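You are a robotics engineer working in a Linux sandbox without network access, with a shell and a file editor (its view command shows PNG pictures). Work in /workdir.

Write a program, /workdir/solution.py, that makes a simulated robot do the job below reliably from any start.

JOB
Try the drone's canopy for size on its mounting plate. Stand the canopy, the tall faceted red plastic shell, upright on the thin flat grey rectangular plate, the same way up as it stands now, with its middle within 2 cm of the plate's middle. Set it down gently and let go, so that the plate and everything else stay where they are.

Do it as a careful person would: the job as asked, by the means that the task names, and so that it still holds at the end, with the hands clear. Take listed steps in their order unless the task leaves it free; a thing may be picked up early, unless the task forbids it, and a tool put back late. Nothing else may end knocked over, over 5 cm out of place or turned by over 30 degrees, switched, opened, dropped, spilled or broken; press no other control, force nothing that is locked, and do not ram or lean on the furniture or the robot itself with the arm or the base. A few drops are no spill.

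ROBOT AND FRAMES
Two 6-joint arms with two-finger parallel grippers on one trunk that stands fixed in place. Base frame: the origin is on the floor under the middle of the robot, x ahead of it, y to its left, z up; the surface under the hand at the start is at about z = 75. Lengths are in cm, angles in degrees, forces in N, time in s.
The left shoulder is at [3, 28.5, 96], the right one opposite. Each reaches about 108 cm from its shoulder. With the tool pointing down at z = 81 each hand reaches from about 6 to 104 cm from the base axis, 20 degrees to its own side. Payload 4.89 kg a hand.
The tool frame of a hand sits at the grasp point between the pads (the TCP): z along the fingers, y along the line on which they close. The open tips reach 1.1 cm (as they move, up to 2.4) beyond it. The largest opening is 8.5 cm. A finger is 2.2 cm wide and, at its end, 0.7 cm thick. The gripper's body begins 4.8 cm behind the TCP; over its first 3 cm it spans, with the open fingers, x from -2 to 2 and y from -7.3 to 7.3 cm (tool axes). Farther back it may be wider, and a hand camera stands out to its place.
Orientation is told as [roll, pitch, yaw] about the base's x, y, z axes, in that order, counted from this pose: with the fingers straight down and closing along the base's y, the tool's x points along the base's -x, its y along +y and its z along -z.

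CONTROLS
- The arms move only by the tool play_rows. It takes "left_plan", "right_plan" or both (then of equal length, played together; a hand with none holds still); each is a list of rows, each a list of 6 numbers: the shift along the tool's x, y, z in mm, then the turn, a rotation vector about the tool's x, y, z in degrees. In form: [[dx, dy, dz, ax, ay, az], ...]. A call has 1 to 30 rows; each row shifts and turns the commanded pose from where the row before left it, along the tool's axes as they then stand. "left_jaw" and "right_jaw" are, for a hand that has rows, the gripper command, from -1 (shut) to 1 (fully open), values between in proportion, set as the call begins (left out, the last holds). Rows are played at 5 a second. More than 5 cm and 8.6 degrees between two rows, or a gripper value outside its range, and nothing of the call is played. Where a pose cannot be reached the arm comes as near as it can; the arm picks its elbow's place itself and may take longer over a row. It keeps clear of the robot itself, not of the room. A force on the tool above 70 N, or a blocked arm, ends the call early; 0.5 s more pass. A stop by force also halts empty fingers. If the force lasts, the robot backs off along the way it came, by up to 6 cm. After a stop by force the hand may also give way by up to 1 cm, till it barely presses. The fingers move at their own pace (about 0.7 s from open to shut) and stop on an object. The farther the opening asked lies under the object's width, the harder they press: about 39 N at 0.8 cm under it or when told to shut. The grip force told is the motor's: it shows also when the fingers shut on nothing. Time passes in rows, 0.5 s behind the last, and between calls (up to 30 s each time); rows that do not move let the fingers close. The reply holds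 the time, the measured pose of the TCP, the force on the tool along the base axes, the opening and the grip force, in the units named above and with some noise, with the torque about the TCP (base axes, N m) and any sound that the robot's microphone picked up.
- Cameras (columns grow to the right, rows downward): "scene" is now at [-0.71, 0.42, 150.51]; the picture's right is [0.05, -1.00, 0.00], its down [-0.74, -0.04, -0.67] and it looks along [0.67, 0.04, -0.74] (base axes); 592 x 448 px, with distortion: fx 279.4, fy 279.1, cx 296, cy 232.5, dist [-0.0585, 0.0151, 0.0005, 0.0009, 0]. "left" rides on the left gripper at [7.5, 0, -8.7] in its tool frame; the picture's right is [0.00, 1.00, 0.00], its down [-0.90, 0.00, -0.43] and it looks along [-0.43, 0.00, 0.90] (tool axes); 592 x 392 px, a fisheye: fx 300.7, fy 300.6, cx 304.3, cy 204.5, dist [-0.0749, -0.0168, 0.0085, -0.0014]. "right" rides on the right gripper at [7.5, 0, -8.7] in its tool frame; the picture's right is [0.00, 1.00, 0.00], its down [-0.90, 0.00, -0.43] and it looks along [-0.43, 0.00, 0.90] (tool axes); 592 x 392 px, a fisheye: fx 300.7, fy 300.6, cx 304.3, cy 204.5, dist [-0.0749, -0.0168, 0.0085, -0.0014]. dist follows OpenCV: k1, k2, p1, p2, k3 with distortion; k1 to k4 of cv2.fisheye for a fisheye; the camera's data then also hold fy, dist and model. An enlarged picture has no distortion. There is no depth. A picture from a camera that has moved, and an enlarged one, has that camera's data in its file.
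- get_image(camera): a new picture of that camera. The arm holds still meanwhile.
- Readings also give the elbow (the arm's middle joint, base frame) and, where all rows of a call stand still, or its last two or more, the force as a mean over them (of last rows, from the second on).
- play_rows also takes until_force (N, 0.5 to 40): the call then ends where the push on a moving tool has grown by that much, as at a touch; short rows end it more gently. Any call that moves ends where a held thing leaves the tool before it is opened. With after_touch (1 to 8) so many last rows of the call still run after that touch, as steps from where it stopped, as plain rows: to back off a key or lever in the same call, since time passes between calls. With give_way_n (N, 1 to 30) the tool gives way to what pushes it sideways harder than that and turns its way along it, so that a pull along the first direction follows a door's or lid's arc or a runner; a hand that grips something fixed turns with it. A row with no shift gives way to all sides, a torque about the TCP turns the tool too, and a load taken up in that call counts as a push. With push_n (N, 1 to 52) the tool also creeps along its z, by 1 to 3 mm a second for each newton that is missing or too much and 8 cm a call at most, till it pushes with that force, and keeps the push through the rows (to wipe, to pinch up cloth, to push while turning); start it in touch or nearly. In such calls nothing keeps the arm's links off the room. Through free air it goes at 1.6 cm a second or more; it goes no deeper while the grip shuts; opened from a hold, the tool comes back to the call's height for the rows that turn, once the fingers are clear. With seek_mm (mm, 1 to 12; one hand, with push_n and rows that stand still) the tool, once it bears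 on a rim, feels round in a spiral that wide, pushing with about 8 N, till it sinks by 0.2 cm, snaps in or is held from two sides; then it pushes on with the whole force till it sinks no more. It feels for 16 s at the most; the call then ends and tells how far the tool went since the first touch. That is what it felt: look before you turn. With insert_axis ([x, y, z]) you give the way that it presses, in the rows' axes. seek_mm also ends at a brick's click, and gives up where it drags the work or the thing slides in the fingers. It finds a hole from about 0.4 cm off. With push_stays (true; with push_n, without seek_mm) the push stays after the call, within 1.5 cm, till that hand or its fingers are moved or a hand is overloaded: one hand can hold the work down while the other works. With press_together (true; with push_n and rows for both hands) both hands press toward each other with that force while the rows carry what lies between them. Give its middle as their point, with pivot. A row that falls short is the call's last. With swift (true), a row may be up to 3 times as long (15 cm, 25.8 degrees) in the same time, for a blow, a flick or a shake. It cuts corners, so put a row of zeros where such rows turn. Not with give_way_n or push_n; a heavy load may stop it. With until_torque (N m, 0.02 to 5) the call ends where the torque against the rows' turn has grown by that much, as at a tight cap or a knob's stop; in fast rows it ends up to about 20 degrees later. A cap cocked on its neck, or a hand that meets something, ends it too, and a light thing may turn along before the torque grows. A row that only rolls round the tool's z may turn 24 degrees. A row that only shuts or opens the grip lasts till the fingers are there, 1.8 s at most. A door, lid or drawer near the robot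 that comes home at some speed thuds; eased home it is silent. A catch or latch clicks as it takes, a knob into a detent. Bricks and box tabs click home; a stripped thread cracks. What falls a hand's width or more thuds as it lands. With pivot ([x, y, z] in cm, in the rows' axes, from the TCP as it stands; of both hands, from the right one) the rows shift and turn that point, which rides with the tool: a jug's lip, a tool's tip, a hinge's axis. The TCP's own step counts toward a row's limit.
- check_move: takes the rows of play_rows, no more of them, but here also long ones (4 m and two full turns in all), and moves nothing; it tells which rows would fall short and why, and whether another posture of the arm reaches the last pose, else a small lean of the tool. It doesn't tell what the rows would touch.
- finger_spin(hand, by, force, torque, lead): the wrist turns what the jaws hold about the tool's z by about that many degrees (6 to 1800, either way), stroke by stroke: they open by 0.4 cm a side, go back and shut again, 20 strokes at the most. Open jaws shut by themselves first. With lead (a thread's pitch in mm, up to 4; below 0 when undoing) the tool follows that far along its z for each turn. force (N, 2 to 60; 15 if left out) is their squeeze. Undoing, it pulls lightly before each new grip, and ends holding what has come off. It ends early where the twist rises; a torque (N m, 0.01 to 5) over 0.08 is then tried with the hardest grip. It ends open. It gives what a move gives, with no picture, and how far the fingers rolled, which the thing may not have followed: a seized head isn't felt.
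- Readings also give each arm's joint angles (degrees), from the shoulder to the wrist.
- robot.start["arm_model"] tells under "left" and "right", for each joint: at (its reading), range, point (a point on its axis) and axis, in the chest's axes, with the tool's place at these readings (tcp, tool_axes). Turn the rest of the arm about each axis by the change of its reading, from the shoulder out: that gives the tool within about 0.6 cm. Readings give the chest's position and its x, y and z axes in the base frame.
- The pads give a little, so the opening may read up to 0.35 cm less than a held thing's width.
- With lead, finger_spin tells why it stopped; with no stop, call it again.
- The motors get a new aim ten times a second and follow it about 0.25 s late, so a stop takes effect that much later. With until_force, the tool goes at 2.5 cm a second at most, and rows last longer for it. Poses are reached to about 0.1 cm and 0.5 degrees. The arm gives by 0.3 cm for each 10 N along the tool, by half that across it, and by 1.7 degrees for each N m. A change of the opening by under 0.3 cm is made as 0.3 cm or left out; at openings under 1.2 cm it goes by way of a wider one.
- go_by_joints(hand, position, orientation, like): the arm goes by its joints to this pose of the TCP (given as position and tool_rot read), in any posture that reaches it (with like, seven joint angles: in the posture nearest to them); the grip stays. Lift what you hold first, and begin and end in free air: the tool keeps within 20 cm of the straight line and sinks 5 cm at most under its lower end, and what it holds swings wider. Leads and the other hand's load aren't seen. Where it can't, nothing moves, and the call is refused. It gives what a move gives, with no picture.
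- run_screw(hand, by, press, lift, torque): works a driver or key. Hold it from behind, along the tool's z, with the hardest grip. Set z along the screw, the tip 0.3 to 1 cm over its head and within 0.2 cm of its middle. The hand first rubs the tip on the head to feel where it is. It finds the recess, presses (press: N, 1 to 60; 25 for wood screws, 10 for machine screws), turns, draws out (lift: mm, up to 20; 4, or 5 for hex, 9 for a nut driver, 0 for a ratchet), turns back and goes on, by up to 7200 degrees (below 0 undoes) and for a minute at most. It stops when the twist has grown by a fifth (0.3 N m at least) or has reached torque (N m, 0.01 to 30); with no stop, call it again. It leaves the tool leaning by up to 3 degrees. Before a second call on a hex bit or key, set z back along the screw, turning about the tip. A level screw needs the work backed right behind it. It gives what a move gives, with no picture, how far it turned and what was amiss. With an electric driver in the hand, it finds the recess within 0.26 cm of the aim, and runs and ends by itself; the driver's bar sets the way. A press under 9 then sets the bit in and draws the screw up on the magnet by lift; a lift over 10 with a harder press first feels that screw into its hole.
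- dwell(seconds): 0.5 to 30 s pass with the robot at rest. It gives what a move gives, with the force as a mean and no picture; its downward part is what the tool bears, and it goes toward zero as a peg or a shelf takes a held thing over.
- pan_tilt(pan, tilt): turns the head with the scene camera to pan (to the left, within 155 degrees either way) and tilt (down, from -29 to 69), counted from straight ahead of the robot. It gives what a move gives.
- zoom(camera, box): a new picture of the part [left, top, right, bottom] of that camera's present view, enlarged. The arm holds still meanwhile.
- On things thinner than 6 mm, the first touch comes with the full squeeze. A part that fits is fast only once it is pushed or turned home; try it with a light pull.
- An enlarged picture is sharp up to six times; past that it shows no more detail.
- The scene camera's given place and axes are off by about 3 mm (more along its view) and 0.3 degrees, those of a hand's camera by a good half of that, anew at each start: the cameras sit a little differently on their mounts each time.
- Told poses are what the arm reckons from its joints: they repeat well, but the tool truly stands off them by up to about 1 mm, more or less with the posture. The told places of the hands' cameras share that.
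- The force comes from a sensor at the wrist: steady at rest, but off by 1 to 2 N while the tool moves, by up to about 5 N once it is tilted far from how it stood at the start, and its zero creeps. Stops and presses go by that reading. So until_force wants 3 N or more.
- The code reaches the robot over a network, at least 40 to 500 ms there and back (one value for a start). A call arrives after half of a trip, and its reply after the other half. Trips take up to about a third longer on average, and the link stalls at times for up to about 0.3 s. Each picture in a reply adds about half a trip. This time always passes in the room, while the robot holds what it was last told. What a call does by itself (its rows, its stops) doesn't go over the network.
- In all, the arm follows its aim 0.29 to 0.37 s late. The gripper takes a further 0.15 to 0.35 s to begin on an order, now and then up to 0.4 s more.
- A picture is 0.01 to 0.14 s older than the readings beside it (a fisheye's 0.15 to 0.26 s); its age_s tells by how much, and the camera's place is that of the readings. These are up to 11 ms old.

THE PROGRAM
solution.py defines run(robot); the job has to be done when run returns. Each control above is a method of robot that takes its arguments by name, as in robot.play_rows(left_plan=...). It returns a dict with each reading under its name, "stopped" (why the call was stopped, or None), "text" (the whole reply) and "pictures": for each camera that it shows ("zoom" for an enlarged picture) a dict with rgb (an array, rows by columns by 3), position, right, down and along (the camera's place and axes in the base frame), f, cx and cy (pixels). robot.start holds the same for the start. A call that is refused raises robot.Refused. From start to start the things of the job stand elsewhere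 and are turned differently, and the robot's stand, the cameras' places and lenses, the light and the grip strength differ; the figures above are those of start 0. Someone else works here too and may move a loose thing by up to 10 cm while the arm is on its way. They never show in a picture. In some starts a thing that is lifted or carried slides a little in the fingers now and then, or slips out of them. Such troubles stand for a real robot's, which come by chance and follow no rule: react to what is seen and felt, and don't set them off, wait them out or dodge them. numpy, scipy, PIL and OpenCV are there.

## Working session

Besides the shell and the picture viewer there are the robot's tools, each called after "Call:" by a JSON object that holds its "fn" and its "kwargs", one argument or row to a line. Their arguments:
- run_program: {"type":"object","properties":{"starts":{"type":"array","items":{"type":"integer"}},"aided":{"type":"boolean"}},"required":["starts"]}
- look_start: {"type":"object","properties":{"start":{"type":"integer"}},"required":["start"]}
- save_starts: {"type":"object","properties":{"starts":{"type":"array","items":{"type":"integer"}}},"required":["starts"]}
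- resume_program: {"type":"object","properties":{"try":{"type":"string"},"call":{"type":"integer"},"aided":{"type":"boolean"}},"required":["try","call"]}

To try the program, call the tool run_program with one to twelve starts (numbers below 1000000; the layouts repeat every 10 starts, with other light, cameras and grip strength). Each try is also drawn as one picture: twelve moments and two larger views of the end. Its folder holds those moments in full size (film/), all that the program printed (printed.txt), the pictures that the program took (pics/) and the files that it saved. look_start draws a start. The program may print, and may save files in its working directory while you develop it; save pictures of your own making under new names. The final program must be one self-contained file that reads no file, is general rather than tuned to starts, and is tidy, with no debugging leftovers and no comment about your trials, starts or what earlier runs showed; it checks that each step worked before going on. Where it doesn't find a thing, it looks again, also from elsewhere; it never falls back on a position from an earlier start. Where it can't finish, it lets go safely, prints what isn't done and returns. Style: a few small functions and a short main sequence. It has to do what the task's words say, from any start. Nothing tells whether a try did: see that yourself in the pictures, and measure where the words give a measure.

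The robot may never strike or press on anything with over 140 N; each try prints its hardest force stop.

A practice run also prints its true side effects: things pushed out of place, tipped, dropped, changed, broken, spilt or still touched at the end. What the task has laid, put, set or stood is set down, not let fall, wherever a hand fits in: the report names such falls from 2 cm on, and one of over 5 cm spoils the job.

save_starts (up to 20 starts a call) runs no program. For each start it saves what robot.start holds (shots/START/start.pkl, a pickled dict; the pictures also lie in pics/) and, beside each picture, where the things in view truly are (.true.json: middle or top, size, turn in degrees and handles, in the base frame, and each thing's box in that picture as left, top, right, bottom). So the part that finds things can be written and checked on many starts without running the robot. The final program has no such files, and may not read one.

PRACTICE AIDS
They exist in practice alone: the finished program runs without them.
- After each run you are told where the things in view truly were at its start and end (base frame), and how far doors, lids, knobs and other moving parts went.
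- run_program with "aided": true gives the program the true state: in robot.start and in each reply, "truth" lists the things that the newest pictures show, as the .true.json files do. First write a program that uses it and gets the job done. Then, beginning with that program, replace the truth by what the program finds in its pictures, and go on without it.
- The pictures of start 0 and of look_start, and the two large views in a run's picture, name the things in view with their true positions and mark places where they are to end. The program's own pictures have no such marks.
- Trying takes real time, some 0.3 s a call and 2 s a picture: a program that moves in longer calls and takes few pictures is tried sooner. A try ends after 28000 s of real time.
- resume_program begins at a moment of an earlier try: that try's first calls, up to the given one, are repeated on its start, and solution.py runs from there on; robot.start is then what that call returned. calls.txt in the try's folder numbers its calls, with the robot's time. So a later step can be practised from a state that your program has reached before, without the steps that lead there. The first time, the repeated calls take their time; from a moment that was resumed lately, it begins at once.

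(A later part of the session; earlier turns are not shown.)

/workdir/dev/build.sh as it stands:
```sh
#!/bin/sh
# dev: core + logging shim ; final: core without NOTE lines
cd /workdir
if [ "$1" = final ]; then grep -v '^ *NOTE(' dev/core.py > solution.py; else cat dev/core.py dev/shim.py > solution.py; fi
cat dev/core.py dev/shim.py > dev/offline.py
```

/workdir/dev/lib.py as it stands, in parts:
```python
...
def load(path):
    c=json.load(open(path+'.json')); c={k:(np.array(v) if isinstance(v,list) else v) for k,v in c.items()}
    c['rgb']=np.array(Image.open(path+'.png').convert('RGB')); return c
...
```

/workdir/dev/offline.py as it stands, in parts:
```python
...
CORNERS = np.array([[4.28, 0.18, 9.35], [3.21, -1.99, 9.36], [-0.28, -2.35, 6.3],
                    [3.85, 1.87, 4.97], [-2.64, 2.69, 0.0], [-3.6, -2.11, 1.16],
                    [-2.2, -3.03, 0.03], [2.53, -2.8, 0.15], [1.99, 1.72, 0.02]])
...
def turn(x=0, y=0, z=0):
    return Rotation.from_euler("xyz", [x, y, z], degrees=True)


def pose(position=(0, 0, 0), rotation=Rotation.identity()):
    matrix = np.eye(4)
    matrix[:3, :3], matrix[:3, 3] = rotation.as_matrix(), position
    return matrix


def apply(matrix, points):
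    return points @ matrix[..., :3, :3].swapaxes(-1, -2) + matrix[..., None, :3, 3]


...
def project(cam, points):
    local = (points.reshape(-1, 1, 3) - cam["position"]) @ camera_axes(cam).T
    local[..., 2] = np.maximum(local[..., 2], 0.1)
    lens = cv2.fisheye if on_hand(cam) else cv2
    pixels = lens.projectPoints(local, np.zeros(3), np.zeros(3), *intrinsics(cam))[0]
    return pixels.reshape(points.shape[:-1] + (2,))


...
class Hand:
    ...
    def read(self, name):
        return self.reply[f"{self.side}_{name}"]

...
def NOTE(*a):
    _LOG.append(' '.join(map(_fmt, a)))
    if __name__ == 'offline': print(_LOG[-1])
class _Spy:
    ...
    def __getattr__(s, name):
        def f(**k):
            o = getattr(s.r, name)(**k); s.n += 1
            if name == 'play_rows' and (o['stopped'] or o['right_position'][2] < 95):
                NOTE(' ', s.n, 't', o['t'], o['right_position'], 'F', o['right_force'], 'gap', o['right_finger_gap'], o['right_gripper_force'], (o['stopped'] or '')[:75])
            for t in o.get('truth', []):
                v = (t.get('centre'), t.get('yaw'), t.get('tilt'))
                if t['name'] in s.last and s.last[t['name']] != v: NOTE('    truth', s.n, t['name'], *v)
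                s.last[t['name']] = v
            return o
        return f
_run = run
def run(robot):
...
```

```bash
cd /workdir; cat runs/010_start0/log.txt; echo; cat runs/010_start7/log.txt
```

```text
    truth 1 motor bell [63.6, -2.0, 92.5] None None
    truth 2 motor bell [63.6, 32.1, 92.5] None None
    truth 2 motor bell [63.6, -2.0, 92.5] None None
    truth 3 motor bell [63.6, 32.1, 92.5] None None
    truth 3 motor bell [63.6, -2.0, 92.5] None None
    truth 4 motor bell [63.6, 32.1, 92.5] None None
    truth 4 motor bell [63.6, -2.0, 92.5] None None
find_canopy 0.92 1 [95.5  -9.35 75.  ] [ 0.   0.  44.8]
    truth 5 motor bell [63.6, 32.1, 92.5] None None
    truth 5 motor bell [63.6, -2.0, 92.5] None None
    truth 6 motor bell [63.6, 32.1, 92.5] None None
    truth 6 motor bell [63.6, -2.0, 92.5] None None
    truth 7 red propeller nut [96.4, -2.0, 94.7] -90.00 0
    truth 7 motor bell [96.4, -2.0, 92.5] None None
    truth 7 motor bell [63.6, 32.1, 92.5] None None
    truth 7 red propeller nut [63.6, -2.0, 94.7] -90.00 0
    truth 7 motor bell [63.6, -2.0, 92.5] None None
    truth 7 long steel screw [85.1, -6.1, 75.7] -47.00 29
    truth 7 long steel screw [85.1, -5.3, 75.7] -44.00 32
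    truth 7 long steel screw [85.3, -4.7, 75.7] -45.00 30
    truth 8 red propeller nut [96.4, -2.0, 94.7] -90.00 0
    truth 8 motor bell [96.4, -2.0, 92.5] None None
    truth 8 motor bell [63.6, 32.1, 92.5] None None
    truth 8 red propeller nut [63.6, -2.0, 94.7] -90.00 0
    truth 8 motor bell [63.6, -2.0, 92.5] None None
    truth 8 long steel screw [84.6, -7.0, 75.7] -50.00 31
    truth 8 long steel screw [85.1, -6.1, 75.7] -47.00 29
    truth 8 long steel screw [85.1, -5.3, 75.7] -44.00 32
    truth 8 long steel screw [85.3, -4.7, 75.7] -45.00 30
    truth 9 motor bell [63.6, 32.1, 92.5] None None
    truth 9 motor bell [63.6, -2.0, 92.5] None None
    truth 9 red propeller nut [96.4, -2.0, 94.7] -90.00 0
    truth 9 motor bell [96.4, -2.0, 92.5] None None
    truth 10 motor bell [63.6, 32.1, 92.5] None None
    truth 10 red propeller nut [63.6, -2.0, 94.7] -90.00 0
    truth 10 motor bell [63.6, -2.0, 92.5] None None
    truth 10 red propeller nut [96.4, -2.0, 94.7] -90.00 0
    truth 10 motor bell [96.4, -2.0, 92.5] None None
    truth 11 motor bell [63.6, 32.1, 92.5] None None
    truth 11 red propeller nut [63.6, -2.0, 94.7] -90.00 0
    truth 11 motor bell [63.6, -2.0, 92.5] None None
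    truth 12 motor bell [63.6, 32.1, 92.5] None None
    truth 12 motor bell [63.6, -2.0, 92.5] None None
    truth 13 motor bell [63.6, 32.1, 92.5] None None
    truth 13 motor bell [63.6, -2.0, 92.5] None None
    truth 14 motor bell [63.6, 32.1, 92.5] None None
    truth 14 motor bell [63.6, -2.0, 92.5] None None
    truth 15 motor bell [63.6, 32.1, 92.5] None None
    truth 15 motor bell [63.6, -2.0, 92.5] None None
    truth 16 motor bell [63.6, 32.1, 92.5] None None
    truth 16 motor bell [63.6, -2.0, 92.5] None None
    truth 17 motor bell [63.6, 32.1, 92.5] None None
    truth 17 red propeller nut [96.4, -2.0, 94.7] -90.00 0
    truth 17 motor bell [96.4, -2.0, 92.5] None None
    truth 17 red propeller nut [63.6, -2.0, 94.7] -90.00 0
    truth 17 motor bell [63.6, -2.0, 92.5] None None
    truth 18 motor bell [63.6, 32.1, 92.5] None None
    truth 18 red propeller nut [96.4, -2.0, 94.7] -90.00 0
    truth 18 motor bell [96.4, -2.0, 92.5] None None
    truth 18 red propeller nut [63.6, -2.0, 94.7] -90.00 0
    truth 18 motor bell [63.6, -2.0, 92.5] None None
    truth 19 red propeller nut [96.4, -2.0, 94.7] -90.00 0
    truth 19 motor bell [96.4, -2.0, 92.5] None None
    truth 19 motor bell [63.6, 32.1, 92.5] None None
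    truth 19 red propeller nut [63.6, -2.0, 94.7] -90.00 0
    truth 19 motor bell [63.6, -2.0, 92.5] None None
    truth 19 long steel screw [84.6, -7.0, 75.7] -50.00 31
    truth 19 long steel screw [85.1, -6.1, 75.7] -47.00 29
    truth 20 red propeller nut [96.4, -2.0, 94.7] -90.00 0
    truth 20 motor bell [96.4, -2.0, 92.5] None None
    truth 20 motor bell [63.6, 32.1, 92.5] None None
    truth 20 red propeller nut [63.6, -2.0, 94.7] -90.00 0
    truth 20 motor bell [63.6, -2.0, 92.5] None None
    truth 20 long steel screw [84.6, -7.0, 75.7] -50.00 31
    truth 20 long steel screw [85.1, -6.1, 75.7] -47.00 29
find_canopy 0.94 7 [96.16 -8.34 75.53] [ 0.3  0.2 45. ]
plate 7 0.47 [ 87.79 -10.09  75.95] 36
stands_on 8.58 -0.62 0.37
plan [40.26  3.63  1.25 15.14 -1.27  0.55] [0.83 1.   1.17 1.1  1.07 3.35 0.46 1.54 0.33 1.16] 6822 1312
    truth 21 red propeller nut [96.4, -2.0, 94.7] -90.00 0
    truth 21 motor bell [96.4, -2.0, 92.5] None None
    truth 21 motor bell [63.6, 32.1, 92.5] None None
    truth 21 red propeller nut [63.6, -2.0, 94.7] -90.00 0
    truth 21 motor bell [63.6, -2.0, 92.5] None None
    truth 21 long steel screw [84.6, -7.0, 75.7] -50.00 31
    truth 21 long steel screw [85.1, -6.1, 75.7] -47.00 29
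    truth 22 red propeller nut [96.4, -2.0, 94.7] -90.00 0
    truth 22 motor bell [96.4, -2.0, 92.5] None None
    truth 22 motor bell [63.6, 32.1, 92.5] None None
    truth 22 red propeller nut [63.6, -2.0, 94.7] -90.00 0
    truth 22 motor bell [63.6, -2.0, 92.5] None None
    truth 22 long steel screw [84.6, -7.0, 75.7] -50.00 31
    truth 22 long steel screw [85.1, -6.1, 75.7] -47.00 29
    truth 22 long steel screw [85.1, -5.3, 75.7] -44.00 32
  23 t 84.50 [93.65, -11.33, 87.11] F [-0.4, 0.5, 0.5] gap 6.73 0.20 
    truth 23 motor bell [96.4, -2.0, 92.5] None None
    truth 23 red propeller nut [96.4, -2.0, 94.7] -90.00 0
    truth 23 long steel screw [84.6, -7.0, 75.7] -50.00 31
    truth 23 long steel screw [85.1, -6.1, 75.7] -47.00 29
    truth 23 long steel screw [85.1, -5.3, 75.7] -44.00 32
    truth 23 long steel screw [85.3, -4.7, 75.7] -45.00 30
    truth 23 long steel screw [85.4, -4.0, 75.7] -44.00 28
    truth 23 long steel screw [85.4, -3.4, 75.7] -45.00 27
    truth 23 motor bell [63.6, 32.1, 92.5] None None
    truth 24 motor bell [96.4, -2.0, 92.5] None None
    truth 24 long steel screw [84.6, -7.0, 75.7] -50.00 31
    truth 24 long steel screw [85.1, -6.1, 75.7] -47.00 29
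    truth 24 long steel screw [85.1, -5.3, 75.7] -44.00 32
    truth 24 long steel screw [85.3, -4.7, 75.7] -45.00 30
    truth 24 long steel screw [85.4, -4.0, 75.7] -44.00 28
    truth 24 long steel screw [85.4, -3.4, 75.7] -45.00 27
    truth 24 long steel screw [85.4, -2.7, 75.7] -46.00 33
    truth 24 motor bell [63.6, 32.1, 92.5] None None
track 1.00 [96.13 -8.44 75.53] [ 0.3  0.2 44.9] 0.11
  25 t 89.20 [97.72, -7.2, 80.38] F [-0.5, 0.0, 0.6] gap 6.73 0.10 
    truth 25 motor bell [96.4, -2.0, 92.5] None None
    truth 25 long steel screw [85.3, -4.7, 75.7] -45.00 30
    truth 25 long steel screw [85.1, -6.1, 75.7] -47.00 29
    truth 25 long steel screw [85.1, -5.3, 75.7] -44.00 32
    truth 25 long steel screw [85.4, -4.0, 75.7] -44.00 28
    truth 25 long steel screw [85.4, -3.4, 75.7] -45.00 27
    truth 25 long steel screw [85.4, -2.7, 75.7] -46.00 33
    truth 25 long steel screw [84.6, -7.0, 75.7] -50.00 31
    truth 26 long steel screw [85.3, -4.7, 75.7] -45.00 30
    truth 26 long steel screw [85.1, -6.1, 75.7] -47.00 29
    truth 26 long steel screw [85.1, -5.3, 75.7] -44.00 32
    truth 26 long steel screw [84.6, -7.0, 75.7] -50.00 31
track 0.99 [96.13 -8.48 75.53] [ 0.3  0.2 45.1] 0.15
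  27 t 92.10 [97.72, -7.22, 80.39] F [-0.5, 0.0, 0.7] gap 4.64 30.80 
    truth 27 long steel screw [85.3, -4.7, 75.7] -45.00 30
    truth 27 long steel screw [85.1, -6.1, 75.7] -47.00 29
    truth 27 long steel screw [85.1, -5.3, 75.7] -44.00 32
    truth 27 long steel screw [84.6, -7.0, 75.7] -50.00 31
    truth 28 long steel screw [85.3, -4.7, 75.7] -45.00 30
    truth 28 long steel screw [85.1, -6.1, 75.7] -47.00 29
    truth 28 long steel screw [85.1, -5.3, 75.7] -44.00 32
    truth 28 long steel screw [84.6, -7.0, 75.7] -50.00 31
track 0.97 [96.18 -8.43 75.48] [ 0.2 -0.1 45.4] 0.13
  29 t 94.80 [97.75, -7.19, 83.98] F [-0.1, 0.5, -0.5] gap 4.64 30.80 
    truth 29 red printed canopy [96.2, -8.4, 83.3] -90.00 0
    truth 29 long steel screw [85.3, -4.7, 75.7] -45.00 30
    truth 29 long steel screw [85.1, -6.1, 75.7] -47.00 29
    truth 29 long steel screw [85.1, -5.3, 75.7] -44.00 32
    truth 29 long steel screw [84.6, -7.0, 75.7] -50.00 31
    truth 30 long steel screw [85.3, -4.7, 75.7] -45.00 30
    truth 30 long steel screw [85.1, -6.1, 75.7] -47.00 29
    truth 30 long steel screw [85.1, -5.3, 75.7] -44.00 32
    truth 30 long steel screw [84.6, -7.0, 75.7] -50.00 31
track 0.92 [96.19 -8.4  79.08] [ 0.2 -0.1 44.9] 0.02
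    truth 31 long steel screw [85.3, -4.7, 75.7] -45.00 30
    truth 31 long steel screw [85.1, -6.1, 75.7] -47.00 29
    truth 31 long steel screw [85.1, -5.3, 75.7] -44.00 32
    truth 31 long steel screw [84.6, -7.0, 75.7] -50.00 31
    truth 32 long steel screw [85.3, -4.7, 75.7] -45.00 30
    truth 32 long steel screw [85.1, -6.1, 75.7] -47.00 29
    truth 32 long steel screw [85.1, -5.3, 75.7] -44.00 32
    truth 32 long steel screw [84.6, -7.0, 75.7] -50.00 31
plate 1 0.32 [ 88.65 -22.43  76.15] 79
  33 t 99.00 [92.95, -8.71, 84.11] F [-0.3, 0.3, 0.0] gap 4.64 31.10 
    truth 33 red printed canopy [91.6, -10.1, 83.5] -83.00 0
    truth 33 long steel screw [85.1, -6.1, 75.7] -47.00 29
    truth 33 long steel screw [85.1, -5.3, 75.7] -44.00 32
    truth 33 long steel screw [84.6, -7.0, 75.7] -50.00 31
    truth 33 long steel screw [85.3, -4.7, 75.7] -45.00 30
    truth 33 motor bell [63.6, 32.1, 92.5] None None
    truth 34 red printed canopy [91.6, -10.1, 83.4] -83.00 0
    truth 34 motor bell [96.4, -2.0, 92.5] None None
    truth 34 long steel screw [85.1, -6.1, 75.7] -47.00 29
    truth 34 long steel screw [85.1, -5.3, 75.7] -44.00 32
    truth 34 long steel screw [84.6, -7.0, 75.7] -50.00 31
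    truth 34 long steel screw [85.3, -4.7, 75.7] -45.00 30
    truth 34 long steel screw [85.4, -4.0, 75.7] -44.00 28
    truth 34 long steel screw [85.4, -3.4, 75.7] -45.00 27
    truth 34 long steel screw [85.4, -2.7, 75.7] -46.00 33
track 0.80 [ 91.53 -10.14  79.21] [ 0.2  0.2 52.4] 0.02
    truth 35 long steel screw [85.1, -6.1, 75.7] -47.00 29
    truth 35 long steel screw [85.1, -5.3, 75.7] -44.00 32
    truth 35 long steel screw [84.6, -7.0, 75.7] -50.00 31
    truth 35 long steel screw [85.3, -4.7, 75.7] -45.00 30
    truth 35 long steel screw [85.4, -4.0, 75.7] -44.00 28
    truth 35 long steel screw [85.4, -3.4, 75.7] -45.00 27
    truth 35 long steel screw [85.4, -2.7, 75.7] -46.00 33
    truth 36 long steel screw [85.1, -6.1, 75.7] -47.00 29
    truth 36 long steel screw [85.1, -5.3, 75.7] -44.00 32
    truth 36 long steel screw [84.6, -7.0, 75.7] -50.00 31
    truth 36 long steel screw [85.3, -4.7, 75.7] -45.00 30
    truth 36 long steel screw [85.4, -4.0, 75.7] -44.00 28
    truth 36 long steel screw [85.4, -3.4, 75.7] -45.00 27
    truth 36 long steel screw [85.4, -2.7, 75.7] -46.00 33
plate 1 0.36 [ 87.89 -27.37  76.15] 78
  37 t 103.50 [87.67, -8.0, 84.09] F [0.2, -0.3, -0.5] gap 4.64 30.50 
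    truth 37 red printed canopy [86.5, -9.6, 83.4] -75.00 0
    truth 37 long steel screw [85.1, -6.1, 75.7] -47.00 29
    truth 37 long steel screw [84.6, -7.0, 75.7] -50.00 31
    truth 37 long steel screw [85.1, -5.3, 75.7] -44.00 32
    truth 37 long steel screw [85.3, -4.7, 75.7] -45.00 30
    truth 37 long steel screw [85.4, -4.0, 75.7] -44.00 28
    truth 37 long steel screw [85.4, -3.4, 75.7] -45.00 27
    truth 37 long steel screw [85.4, -2.7, 75.7] -46.00 33
    truth 38 long steel screw [85.1, -6.1, 75.7] -47.00 29
    truth 38 long steel screw [84.6, -7.0, 75.7] -50.00 31
    truth 38 long steel screw [85.1, -5.3, 75.7] -44.00 32
    truth 38 long steel screw [85.3, -4.7, 75.7] -45.00 30
    truth 38 long steel screw [85.4, -2.7, 75.7] -46.00 33
    truth 38 motor bell [63.6, 32.1, 92.5] None None
track 0.83 [86.47 -9.61 79.18] [ 0.1 -0.1 60.3] 0.04
    truth 39 long steel screw [85.1, -6.1, 75.7] -47.00 29
    truth 39 long steel screw [84.6, -7.0, 75.7] -50.00 31
    truth 39 long steel screw [85.1, -5.3, 75.7] -44.00 32
    truth 39 long steel screw [85.3, -4.7, 75.7] -45.00 30
    truth 39 long steel screw [85.4, -2.7, 75.7] -46.00 33
    truth 39 motor bell [96.4, -2.0, 92.5] None None
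    truth 39 motor bell [63.6, 32.1, 92.5] None None
    truth 40 long steel screw [85.1, -6.1, 75.7] -47.00 29
    truth 40 long steel screw [84.6, -7.0, 75.7] -50.00 31
    truth 40 long steel screw [85.1, -5.3, 75.7] -44.00 32
    truth 40 long steel screw [85.3, -4.7, 75.7] -45.00 30
    truth 40 long steel screw [85.4, -2.7, 75.7] -46.00 33
    truth 40 motor bell [96.4, -2.0, 92.5] None None
    truth 40 motor bell [63.6, 32.1, 92.5] None None
plate 1 0.17 [110.22 -22.89  76.15] 20
  41 t 109.40 [87.68, -8.0, 81.02] F [-0.2, -0.1, 1.5] gap 4.64 30.70 stopped in row 18 (right hand): the force on the tool changed by as much as
    truth 41 red printed canopy [86.5, -9.5, 80.3] -75.00 0
    truth 41 grey mounting plate [87.9, -10.2, 75.5] -142.00 0
    truth 41 long steel screw [85.1, -6.1, 75.7] -47.00 29
    truth 41 long steel screw [85.1, -5.3, 75.7] -44.00 32
    truth 41 long steel screw [85.3, -4.7, 75.7] -45.00 30
    truth 41 long steel screw [83.5, -5.9, 75.7] -80.00 91
    truth 41 long steel screw [85.4, -2.7, 75.7] -47.00 33
    truth 41 motor bell [96.4, -2.0, 92.5] None None
    truth 41 tiny black screw [73.4, -12.8, 75.7] -42.00 32
    truth 41 motor bell [63.6, 32.1, 92.5] None None
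landed -0.04
  42 t 111.80 [87.66, -8.01, 81.01] F [-0.3, -0.1, 0.1] gap 6.73 0.00 
    truth 42 red printed canopy [86.5, -9.5, 80.4] -75.00 1
    truth 42 grey mounting plate [87.9, -10.2, 75.6] -142.00 1
    truth 42 long steel screw [85.1, -6.1, 75.7] -47.00 29
    truth 42 long steel screw [85.1, -5.3, 75.7] -44.00 32
    truth 42 long steel screw [85.3, -4.7, 75.7] -45.00 30
    truth 42 long steel screw [83.5, -5.9, 75.7] -80.00 91
    truth 42 long steel screw [85.4, -2.7, 75.7] -47.00 33
    truth 42 motor bell [96.4, -2.0, 92.5] None None
    truth 42 tiny black screw [73.5, -12.8, 75.7] -43.00 32
    truth 42 motor bell [63.6, 32.1, 92.5] None None
  43 t 113.80 [87.66, -8.01, 81.01] F [-0.2, -0.1, -0.1] gap 6.73 0.10 
    truth 43 long steel screw [85.1, -6.1, 75.7] -47.00 29
    truth 43 long steel screw [85.1, -5.3, 75.7] -44.00 32
    truth 43 long steel screw [85.3, -4.7, 75.7] -45.00 30
    truth 43 long steel screw [83.5, -5.9, 75.7] -80.00 91
    truth 43 long steel screw [85.4, -2.7, 75.7] -47.00 33
    truth 43 motor bell [96.4, -2.0, 92.5] None None
    truth 43 motor bell [63.6, 32.1, 92.5] None None
  44 t 118.20 [84.81, -13.02, 87.9] F [0.1, 0.3, -0.6] gap 6.73 0.10 
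    truth 44 long steel screw [85.1, -6.1, 75.7] -47.00 29
    truth 44 long steel screw [83.5, -5.9, 75.7] -80.00 91
    truth 44 long steel screw [85.1, -5.3, 75.7] -44.00 32
    truth 44 long steel screw [85.3, -4.7, 75.7] -45.00 30
    truth 44 long steel screw [85.4, -2.7, 75.7] -47.00 33
    truth 44 motor bell [96.4, -2.0, 92.5] None None
    truth 44 motor bell [63.6, 32.1, 92.5] None None
    truth 45 motor bell [96.4, -2.0, 92.5] None None
    truth 45 motor bell [63.6, 32.1, 92.5] None None
< truncated lines 263-431 >
...  truth 21 long steel screw [90.4, 1.0, 75.7] -44.00 28
    truth 22 red propeller nut [101.4, 3.0, 94.7] -90.00 0
    truth 22 motor bell [101.4, 3.0, 92.5] None None
    truth 22 motor bell [68.6, 37.0, 92.5] None None
    truth 22 red propeller nut [68.6, 3.0, 94.7] -90.00 0
    truth 22 motor bell [68.6, 3.0, 92.5] None None
    truth 22 long steel screw [89.6, -2.0, 75.7] -50.00 31
    truth 22 long steel screw [90.1, -1.1, 75.7] -47.00 29
    truth 22 long steel screw [90.1, -0.4, 75.7] -44.00 32
    truth 22 long steel screw [90.3, 0.3, 75.7] -45.00 30
    truth 22 long steel screw [90.4, 1.0, 75.7] -44.00 28
  23 t 83.60 [98.39, -6.83, 86.22] F [0.1, -0.3, 0.6] gap 6.72 0.10 
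    truth 23 motor bell [101.4, 3.0, 92.5] None None
    truth 23 red propeller nut [101.4, 3.0, 94.7] -90.00 0
    truth 23 long steel screw [89.6, -2.0, 75.7] -50.00 31
    truth 23 long steel screw [90.1, -1.1, 75.7] -47.00 29
    truth 23 long steel screw [90.1, -0.4, 75.7] -44.00 32
    truth 23 long steel screw [90.3, 0.3, 75.7] -45.00 30
    truth 23 long steel screw [90.4, 1.0, 75.7] -44.00 28
    truth 23 long steel screw [90.4, 1.6, 75.7] -45.00 27
    truth 23 motor bell [68.6, 37.0, 92.5] None None
    truth 24 motor bell [101.4, 3.0, 92.5] None None
    truth 24 long steel screw [89.6, -2.0, 75.7] -50.00 31
    truth 24 long steel screw [90.1, -1.1, 75.7] -47.00 29
    truth 24 long steel screw [90.1, -0.4, 75.7] -44.00 32
    truth 24 long steel screw [90.3, 0.3, 75.7] -45.00 30
    truth 24 long steel screw [90.4, 1.0, 75.7] -44.00 28
    truth 24 long steel screw [90.4, 1.6, 75.7] -45.00 27
    truth 24 long steel screw [90.4, 2.2, 75.7] -46.00 33
track 0.97 [101.15  -3.64  74.91] [ 0.3  0.7 44.9] 0.08
  25 t 88.00 [102.72, -2.51, 79.66] F [-0.3, -0.7, 0.8] gap 6.72 0.10 
    truth 25 long steel screw [90.3, 0.3, 75.7] -45.00 30
    truth 25 long steel screw [90.1, -1.1, 75.7] -47.00 29
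    truth 25 long steel screw [90.1, -0.4, 75.7] -44.00 32
    truth 25 long steel screw [90.4, 1.0, 75.7] -44.00 28
    truth 25 long steel screw [90.4, 1.6, 75.7] -45.00 27
    truth 25 long steel screw [90.4, 2.2, 75.7] -46.00 33
    truth 25 long steel screw [89.6, -2.0, 75.7] -50.00 31
    truth 26 long steel screw [90.3, 0.3, 75.7] -45.00 30
    truth 26 long steel screw [90.1, -1.1, 75.7] -47.00 29
    truth 26 long steel screw [90.1, -0.4, 75.7] -44.00 32
    truth 26 long steel screw [90.4, 1.0, 75.7] -44.00 28
    truth 26 long steel screw [90.4, 1.6, 75.7] -45.00 27
    truth 26 long steel screw [89.6, -2.0, 75.7] -50.00 31
track 0.97 [101.19  -3.64  74.9 ] [ 0.3  0.7 45.2] 0.12
  27 t 90.70 [102.71, -2.51, 79.69] F [-0.1, -0.5, 0.8] gap 4.72 43.80 
    truth 27 red printed canopy [101.3, -3.5, 79.7] -90.00 0
    truth 27 long steel screw [90.3, 0.3, 75.7] -45.00 30
    truth 27 long steel screw [90.1, -1.1, 75.7] -47.00 29
    truth 27 long steel screw [90.1, -0.4, 75.7] -44.00 32
    truth 27 long steel screw [90.4, 1.0, 75.7] -44.00 28
    truth 27 long steel screw [90.4, 1.6, 75.7] -45.00 27
    truth 27 long steel screw [89.6, -2.0, 75.7] -50.00 31
    truth 28 long steel screw [90.3, 0.3, 75.7] -45.00 30
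    truth 28 long steel screw [90.1, -1.1, 75.7] -47.00 29
    truth 28 long steel screw [90.1, -0.4, 75.7] -44.00 32
    truth 28 long steel screw [90.4, 1.0, 75.7] -44.00 28
    truth 28 long steel screw [90.4, 1.6, 75.7] -45.00 27
    truth 28 long steel screw [89.6, -2.0, 75.7] -50.00 31
track 0.94 [101.27  -3.68  74.98] [ 0.1  0.2 45. ] 0.21
  29 t 93.00 [102.58, -2.46, 83.29] F [-0.4, -0.7, -0.1] gap 4.72 43.50 
    truth 29 red printed canopy [101.1, -3.5, 83.3] -90.00 1
    truth 29 long steel screw [90.3, 0.3, 75.7] -45.00 30
    truth 29 long steel screw [90.1, -1.1, 75.7] -47.00 29
    truth 29 long steel screw [90.1, -0.4, 75.7] -44.00 32
    truth 29 long steel screw [90.4, 1.0, 75.7] -44.00 28
    truth 29 long steel screw [90.4, 1.6, 75.7] -45.00 27
    truth 29 long steel screw [89.6, -2.0, 75.7] -50.00 31
    truth 30 long steel screw [90.3, 0.3, 75.7] -45.00 30
    truth 30 long steel screw [90.1, -1.1, 75.7] -47.00 29
    truth 30 long steel screw [90.1, -0.4, 75.7] -44.00 32
    truth 30 long steel screw [90.4, 1.0, 75.7] -44.00 28
    truth 30 long steel screw [90.4, 1.6, 75.7] -45.00 27
    truth 30 long steel screw [89.6, -2.0, 75.7] -50.00 31
track 0.84 [101.1   -3.67  78.69] [ 0.   0.8 45. ] 0.09
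    truth 31 long steel screw [90.3, 0.3, 75.7] -45.00 30
    truth 31 long steel screw [90.1, -1.1, 75.7] -47.00 29
    truth 31 long steel screw [90.1, -0.4, 75.7] -44.00 32
    truth 31 long steel screw [90.4, 1.0, 75.7] -44.00 28
    truth 31 long steel screw [90.4, 1.6, 75.7] -45.00 27
    truth 31 long steel screw [89.6, -2.0, 75.7] -50.00 31
    truth 32 long steel screw [90.3, 0.3, 75.7] -45.00 30
    truth 32 long steel screw [90.1, -1.1, 75.7] -47.00 29
    truth 32 long steel screw [90.1, -0.4, 75.7] -44.00 32
    truth 32 long steel screw [90.4, 1.0, 75.7] -44.00 28
    truth 32 long steel screw [90.4, 1.6, 75.7] -45.00 27
    truth 32 long steel screw [89.6, -2.0, 75.7] -50.00 31
plate 1 0.12 [61.61  2.99 75.7 ] 160
  33 t 96.70 [97.96, -4.0, 83.35] F [0.5, -0.4, 1.1] gap 4.55 37.60 
    truth 33 red printed canopy [96.2, -5.4, 82.8] -89.00 1
    truth 33 grey mounting plate [92.8, -5.2, 75.6] -141.00 0
    truth 33 tail light button [95.6, -13.1, 79.2] None None
    truth 33 red tail light [95.6, -10.0, 77.4] -102.00 18
    truth 33 long steel screw [90.1, -1.1, 75.7] -47.00 29
    truth 33 long steel screw [89.6, -2.0, 75.7] -50.00 31
    truth 33 long steel screw [90.1, -0.4, 75.7] -44.00 32
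    truth 33 long steel screw [90.3, 0.3, 75.7] -45.00 30
    truth 33 long steel screw [90.4, 1.0, 75.7] -44.00 29
    truth 33 long steel screw [90.4, 1.6, 75.7] -45.00 27
    truth 34 long steel screw [90.1, -1.1, 75.7] -47.00 29
    truth 34 long steel screw [89.6, -2.0, 75.7] -50.00 31
    truth 34 long steel screw [90.1, -0.4, 75.7] -44.00 32
    truth 34 long steel screw [90.3, 0.3, 75.7] -45.00 30
    truth 34 long steel screw [90.4, 1.0, 75.7] -44.00 29
    truth 34 long steel screw [90.4, 1.6, 75.7] -45.00 27
    truth 34 long steel screw [90.4, 2.2, 75.7] -46.00 33
track 0.80 [96.21 -5.4  78.18] [ 0.2 -0.9 43.8] 0.77
    truth 35 red printed canopy [96.2, -5.4, 82.7] -89.00 1
    truth 35 long steel screw [90.1, -1.1, 75.7] -47.00 29
    truth 35 long steel screw [89.6, -2.0, 75.7] -50.00 31
    truth 35 long steel screw [90.1, -0.4, 75.7] -44.00 32
    truth 35 long steel screw [90.3, 0.3, 75.7] -45.00 30
    truth 35 long steel screw [90.4, 1.0, 75.7] -44.00 29
    truth 35 long steel screw [90.4, 1.6, 75.7] -45.00 27
    truth 35 long steel screw [90.4, 2.2, 75.7] -46.00 33
    truth 36 long steel screw [90.1, -1.1, 75.7] -47.00 29
    truth 36 long steel screw [89.6, -2.0, 75.7] -50.00 31
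    truth 36 long steel screw [90.1, -0.4, 75.7] -44.00 32
    truth 36 long steel screw [90.3, 0.3, 75.7] -45.00 30
    truth 36 long steel screw [90.4, 1.0, 75.7] -44.00 29
    truth 36 long steel screw [90.4, 1.6, 75.7] -45.00 27
    truth 36 long steel screw [90.4, 2.2, 75.7] -46.00 33
plate 1 0.12 [ 81.65 -35.26  75.7 ] 72
  37 t 100.30 [93.67, -2.78, 83.7] F [0.3, -0.1, 0.0] gap 4.55 37.30 
    truth 37 red printed canopy [91.9, -4.1, 83.2] -90.00 1
    truth 37 long steel screw [90.1, -1.1, 75.7] -47.00 29
    truth 37 long steel screw [89.6, -2.0, 75.7] -50.00 31
    truth 37 long steel screw [90.1, -0.4, 75.7] -44.00 32
    truth 37 long steel screw [90.3, 0.3, 75.7] -45.00 30
    truth 37 long steel screw [90.4, 1.0, 75.7] -44.00 29
    truth 37 long steel screw [90.4, 1.6, 75.7] -45.00 27
    truth 37 long steel screw [90.4, 2.2, 75.7] -46.00 33
    truth 38 long steel screw [90.1, -1.1, 75.7] -47.00 29
    truth 38 long steel screw [89.6, -2.0, 75.7] -50.00 31
    truth 38 long steel screw [90.1, -0.4, 75.7] -44.00 32
    truth 38 long steel screw [90.3, 0.3, 75.7] -45.00 30
    truth 38 long steel screw [90.4, 1.0, 75.7] -44.00 29
    truth 38 long steel screw [90.4, 1.6, 75.7] -45.00 27
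track 0.73 [91.83 -4.15 78.51] [ 0.4 -0.2 42.2] 0.07
    truth 39 long steel screw [90.1, -1.1, 75.7] -47.00 29
    truth 39 long steel screw [89.6, -2.0, 75.7] -50.00 31
    truth 39 long steel screw [90.1, -0.4, 75.7] -44.00 32
    truth 39 long steel screw [90.3, 0.3, 75.7] -45.00 30
    truth 39 long steel screw [90.4, 1.0, 75.7] -44.00 29
    truth 39 long steel screw [90.4, 1.6, 75.7] -45.00 27
    truth 40 long steel screw [90.1, -1.1, 75.7] -47.00 29
    truth 40 long steel screw [89.6, -2.0, 75.7] -50.00 31
    truth 40 long steel screw [90.1, -0.4, 75.7] -44.00 32
    truth 40 long steel screw [90.3, 0.3, 75.7] -45.00 30
    truth 40 long steel screw [90.4, 1.0, 75.7] -44.00 29
    truth 40 long steel screw [90.4, 1.6, 75.7] -45.00 27
plate 1 0.12 [ 83.46 -30.71  75.7 ] 76
  41 t 105.50 [93.62, -2.79, 80.87] F [-0.1, -0.6, 2.1] gap 4.55 37.70 stopped in row 18 (right hand): the force on the tool changed by as much as
    truth 41 red printed canopy [91.9, -4.1, 80.3] -90.00 1
    truth 41 grey mounting plate [92.9, -5.2, 75.5] -141.00 1
    truth 41 long steel screw [90.1, -1.1, 75.7] -47.00 29
    truth 41 long steel screw [90.1, -0.4, 75.7] -44.00 32
    truth 41 long steel screw [89.6, -1.5, 75.7] -60.00 32
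    truth 41 long steel screw [90.3, 0.3, 75.7] -45.00 30
    truth 41 long steel screw [90.4, 1.0, 75.7] -44.00 29
    truth 41 long steel screw [90.4, 1.6, 75.7] -45.00 28
    truth 41 red tail light [95.7, -10.0, 77.3] -103.00 18
    truth 41 tail light button [95.7, -13.1, 79.2] None None
landed -0.02
  42 t 107.80 [93.61, -2.79, 80.84] F [-0.5, -0.8, 0.9] gap 6.75 0.00 
    truth 42 red printed canopy [91.8, -4.1, 80.4] -90.00 1
    truth 42 grey mounting plate [92.9, -5.3, 75.6] -141.00 1
    truth 42 long steel screw [90.1, -1.1, 75.7] -47.00 29
    truth 42 long steel screw [90.1, -0.4, 75.7] -44.00 32
    truth 42 long steel screw [89.6, -1.5, 75.7] -60.00 31
    truth 42 long steel screw [90.3, 0.3, 75.7] -45.00 30
    truth 42 long steel screw [90.4, 1.0, 75.7] -44.00 29
    truth 42 long steel screw [90.4, 1.6, 75.7] -45.00 28
    truth 42 red tail light [95.7, -10.1, 77.4] -103.00 18
    truth 42 tail light button [95.6, -13.2, 79.2] None None
  43 t 109.70 [93.61, -2.79, 80.84] F [-0.6, -0.4, 1.0] gap 6.75 0.00 
    truth 43 long steel screw [90.1, -1.1, 75.7] -47.00 29
    truth 43 long steel screw [90.1, -0.4, 75.7] -44.00 32
    truth 43 long steel screw [89.6, -1.5, 75.7] -60.00 31
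    truth 43 long steel screw [90.3, 0.3, 75.7] -45.00 30
    truth 43 long steel screw [90.4, 1.0, 75.7] -44.00 29
    truth 43 long steel screw [90.4, 1.6, 75.7] -45.00 28
  44 t 114.00 [89.2, -6.89, 87.47] F [-0.5, -0.3, 0.3] gap 6.75 0.10 
    truth 44 long steel screw [89.6, -1.5, 75.7] -60.00 31
    truth 44 long steel screw [90.1, -1.1, 75.7] -47.00 29
    truth 44 long steel screw [90.1, -0.4, 75.7] -44.00 32
    truth 44 long steel screw [90.3, 0.3, 75.7] -45.00 30
    truth 44 long steel screw [90.4, 1.0, 75.7] -44.00 29
    truth 44 long steel screw [90.4, 1.6, 75.7] -45.00 28
    truth 45 motor bell [68.6, 37.0, 92.5] None None
    truth 45 red propeller nut [68.6, 3.0, 94.7] -90.00 0
    truth 45 motor bell [68.6, 3.0, 92.5] None None
    truth 45 long steel screw [89.6, -1.5, 75.7] -60.00 31
    truth 45 long steel screw [90.1, -1.1, 75.7] -47.00 29
    truth 45 long steel screw [90.1, -0.4, 75.7] -44.00 32
    truth 45 long steel screw [90.3, 0.3, 75.7] -45.00 30
    truth 46 motor bell [68.6, 37.0, 92.5] None None
    truth 46 red propeller nut [101.4, 3.0, 94.7] -90.00 0
    truth 46 tied jumper wire bundle [74.7, -10.6, 75.7] -91.00 2
    truth 46 motor bell [101.4, 3.0, 92.5] None None
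    truth 46 long steel screw [89.6, -1.5, 75.7] -60.00 31
    truth 47 red propeller nut [68.6, 3.0, 94.7] -90.00 0
    truth 47 motor bell [68.6, 3.0, 92.5] None None
    truth 47 red propeller nut [68.6, 37.0, 94.7] -90.00 0
    truth 47 motor bell [68.6, 37.0, 92.5] None None
    truth 47 red propeller nut [101.4, 3.0, 94.7] -90.00 0
    truth 47 motor bell [101.4, 3.0, 92.5] None None
    truth 48 red propeller nut [68.6, 3.0, 94.7] -90.00 0
    truth 48 motor bell [68.6, 3.0, 92.5] None None
    truth 48 red propeller nut [68.6, 37.0, 94.7] -90.00 0
    truth 48 motor bell [68.6, 37.0, 92.5] None None
    truth 49 red propeller nut [68.6, 3.0, 94.7] -90.00 0
    truth 49 motor bell [68.6, 3.0, 92.5] None None
    truth 49 red propeller nut [68.6, 37.0, 94.7] -90.00 0
    truth 49 motor bell [68.6, 37.0, 92.5] None None
    truth 50 red propeller nut [68.6, 3.0, 94.7] -90.00 0
    truth 50 motor bell [68.6, 3.0, 92.5] None None
    truth 51 red propeller nut [68.6, 37.0, 94.7] -90.00 0
    truth 51 motor bell [68.6, 37.0, 92.5] None None
    truth 51 red propeller nut [68.6, 3.0, 94.7] -90.00 0
    truth 51 motor bell [68.6, 3.0, 92.5] None None
    truth 52 red propeller nut [68.6, 37.0, 94.7] -90.00 0
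    truth 52 motor bell [68.6, 37.0, 92.5] None None
    truth 52 red propeller nut [68.6, 3.0, 94.7] -90.00 0
    truth 52 motor bell [68.6, 3.0, 92.5] None None
    truth 53 motor bell [68.6, 37.0, 92.5] None None
    truth 53 motor bell [68.6, 3.0, 92.5] None None
    truth 54 motor bell [68.6, 37.0, 92.5] None None
    truth 54 motor bell [68.6, 3.0, 92.5] None None
    truth 55 motor bell [68.6, 37.0, 92.5] None None
    truth 55 motor bell [68.6, 3.0, 92.5] None None
    truth 56 motor bell [68.6, 37.0, 92.5] None None
    truth 56 motor bell [68.6, 3.0, 92.5] None None
    truth 56 red propeller nut [101.4, 3.0, 94.7] -90.00 0
    truth 56 motor bell [101.4, 3.0, 92.5] None None
    truth 57 motor bell [68.6, 37.0, 92.5] None None
    truth 57 red propeller nut [68.6, 3.0, 94.7] -90.00 0
    truth 57 motor bell [68.6, 3.0, 92.5] None None
    truth 57 red propeller nut [101.4, 3.0, 94.7] -90.00 0
    truth 57 motor bell [101.4, 3.0, 92.5] None None
    truth 58 motor bell [68.6, 37.0, 92.5] None None
    truth 58 red propeller nut [68.6, 3.0, 94.7] -90.00 0
    truth 58 motor bell [68.6, 3.0, 92.5] None None
    truth 58 long steel screw [90.1, -1.1, 75.7] -47.00 29
    truth 58 long steel screw [90.1, -0.4, 75.7] -44.00 32
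    truth 58 long steel screw [90.3, 0.3, 75.7] -45.00 30
    truth 59 red propeller nut [101.4, 3.0, 94.7] -90.00 0
    truth 59 motor bell [101.4, 3.0, 92.5] None None
    truth 59 motor bell [68.6, 37.0, 92.5] None None
    truth 59 red propeller nut [68.6, 3.0, 94.7] -90.00 0
    truth 59 motor bell [68.6, 3.0, 92.5] None None
    truth 59 long steel screw [89.6, -1.5, 75.7] -60.00 31
    truth 59 long steel screw [90.1, -1.1, 75.7] -47.00 29
    truth 59 long steel screw [90.1, -0.4, 75.7] -44.00 32
    truth 59 long steel screw [90.3, 0.3, 75.7] -45.00 30
find_canopy 0.94 7 [91.69 -4.39 75.54] [-0.7  0.8 44.2]
plate 7 0.13 [58.88 -7.73 77.  ] 94
stands_on 1.51 -0.16 1.12
PRINT Done: the canopy stands on the plate.
cpu 51.34
```

```bash
cd /workdir/dev
python3 - <<'EOF'
s=open('shim.py').read()
old=s[s.index("            for t in o.get('truth'"):s.index("            return o")]
new='''            for t in o.get('truth', []):
                c = t.get('centre'); key = t['name']
                if not c or not any(w in key for w in ('canopy', 'mounting plate', 'red tail', "painter", 'dispenser', 'soldering iron', 'quadcopter')) or "'s a" in key: continue
                v = np.array([*c, (t.get('yaw') or 0) / 10, (t.get('tilt') or 0) / 10])
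                if key not in s.last: s.last[key] = v
                if abs(s.last[key] - v).max() > .15: NOTE('    truth', s.n, key, c, t.get('yaw'), t.get('tilt')); s.last[key] = v
'''
open('shim.py','w').write(s.replace(old,new))
EOF
./build.sh; cat > t20.py <<'EOF'
import glob,lib,json
from offline import *
from PIL import Image
d='../runs/010_start0/pics/'; F=sorted(glob.glob(d+'*right.png'))[1:]; R=[lib.load(f[:-4]) for f in F]
def ortho(c,z,cen=(88,-9.5),step=.025,size=600):
    off=(np.mgrid[:size,:size].transpose(1,2,0)-size/2)*-step
    px=project(c,np.dstack([off,np.zeros((size,size))])+[*cen,z]).astype(np.float32)
    im=cv2.remap(c['rgb'],px,None,cv2.INTER_CUBIC); im=(255*(im/255.)**.6).astype(np.uint8)
    P=lambda p:np.int32(size/2-(np.array(p)[...,1::-1]-cen[::-1])/step)
    for x in range(81,96):
        for y in range(-17,-1): cv2.circle(im,tuple(P([x,y]).tolist()),1+(x%5==0 and y%5==0)*2,(0,255,255),-1)
    cv2.polylines(im,[P(apply(pose([86.5,-9.5,0],turn(z=60)),CORNERS[[4,6,7,8]]))],True,(255,0,0),1)
    return im
Image.fromarray(np.hstack([ortho(R[0],76.2),ortho(R[0],78),ortho(R[7],76.2)])).save('../pics/t.png')
for f in glob.glob('../shots/*/pics/*true.json'):
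    t=json.load(open(f)); t=t if isinstance(t,list) else t['things']
    s=[x for x in t if 'long steel' in x['name'] or 'tail light'==x['name'][4:]]
    if s: print(f,s[:2]); break
EOF
python3 t20.py; ls ../runs/010_start0/pics | head -20
```

```text
000_left.json
000_left.png
000_right.json
000_right.png
000_scene.json
000_scene.png
002_scene.json
002_scene.png
003_scene.json
003_scene.png
004_zoom.json
004_zoom.png
010_right.json
010_right.png
012_right.json
012_right.png
015_right.json
015_right.png
017_right.json
017_right.png
```

View /workdir/pics/t.png

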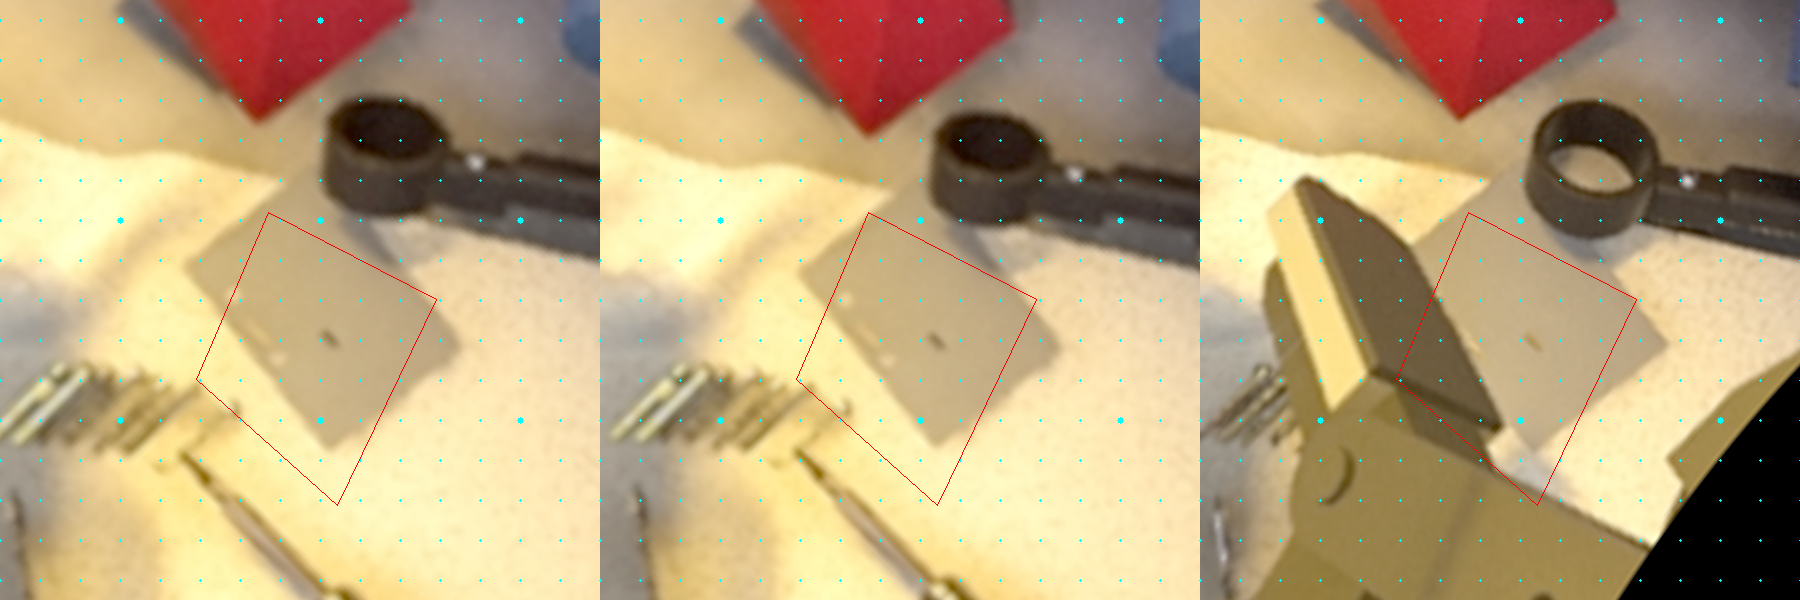

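```bash
cd /workdir/dev; cat > t21.py <<'EOF'
from offline import *
from PIL import Image
OFF={0:(0,0),3:(0,0),6:(0,0),9:(0,0),1:(5,5),4:(5,5),7:(5,5),2:(0,5),5:(0,5),8:(0,5)}
ims=[]
for s in range(1,9):
    d=np.load(f'/tmp/sc{s}.npz'); c,p,cl=d['c'],d['p'],d['cl']; cl=cl-p; cl=cl[cl[:,2]<5]; cl=cl[np.argsort(cl[:,2])]
    im=np.zeros((420,420,3),np.uint8); P=lambda q:np.int32(210-np.array(q)[...,1::-1]*30)
    col=cv2.applyColorMap(np.uint8(np.clip((cl[:,2]+1)/3.5*255,0,255))[:,None],cv2.COLORMAP_TURBO)[:,0,::-1]
    for q,k in zip(P(cl),col): cv2.circle(im,tuple(q.tolist()),1,k.tolist(),-1)
    cv2.polylines(im,[P(apply(pose([-1.05,.4,0],turn(z=60)),CORNERS[[4,6,7,8]]))],True,(255,255,255),1)
    cv2.circle(im,tuple(P([-2.65,2.4]).tolist()),8,(255,255,255),1);cv2.circle(im,tuple(P([3.55,-1.65]).tolist()),49,(255,255,255),1)
    ims.append(im)
Image.fromarray(np.vstack([np.hstack(ims[:4]),np.hstack(ims[4:])])).save('../pics/t.png')
# exact geometry search
from itertools import product
ring=np.array([3.55,-1.65]); heads=np.array([[-2.65,2.4],[-2.1,3.35],[-2.05,4.15]])
def dist(poly,q):
    return -cv2.pointPolygonTest(np.float32(poly),tuple(map(float,q)),True)
for lim in (1.0,1.3,1.6):
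  for yaw in (25,35,45,55,65,75,85):
    best=(-9,)
    for x,y in product(np.arange(-1.6,1.61,.05),repeat=2):
        if np.hypot(x,y)>lim: continue
        F=apply(pose([x,y,0],turn(z=yaw)),CORNERS[[4,6,7,8]])[:,:2]
        a=dist(F,ring)-1.62; b=min(dist(F,h) for h in heads)-.28
        best=max(best,(round(min(a,b),2),round(x,2),round(y,2)))
    print(lim,yaw,*best,end=' | ')
  print()
EOF
python3 t21.py
```

```text
1.0 25 -0.44 -0.3 0.95 | 1.0 35 -0.07 -0.65 0.75 | 1.0 45 0.16 -0.75 0.6 | 1.0 55 0.31 -0.95 0.3 | 1.0 65 0.31 -0.95 0.2 | 1.0 75 0.21 -0.95 0.05 | 1.0 85 0.02 -0.95 0.0 | 
1.3 25 -0.19 -1.25 0.35 | 1.3 35 0.0 -1.15 0.45 | 1.3 45 0.24 -1.25 0.2 | 1.3 55 0.37 -1.25 -0.05 | 1.3 65 0.4 -1.25 -0.35 | 1.3 75 0.33 -1.2 -0.5 | 1.3 85 0.31 -1.25 -0.35 | 
1.6 25 0.06 -1.6 0.0 | 1.6 35 0.09 -1.55 0.15 | 1.6 45 0.28 -1.5 -0.05 | 1.6 55 0.42 -1.5 -0.35 | 1.6 65 0.43 -1.4 -0.6 | 1.6 75 0.49 -1.4 -0.75 | 1.6 85 0.52 -1.5 -0.55 | 
```

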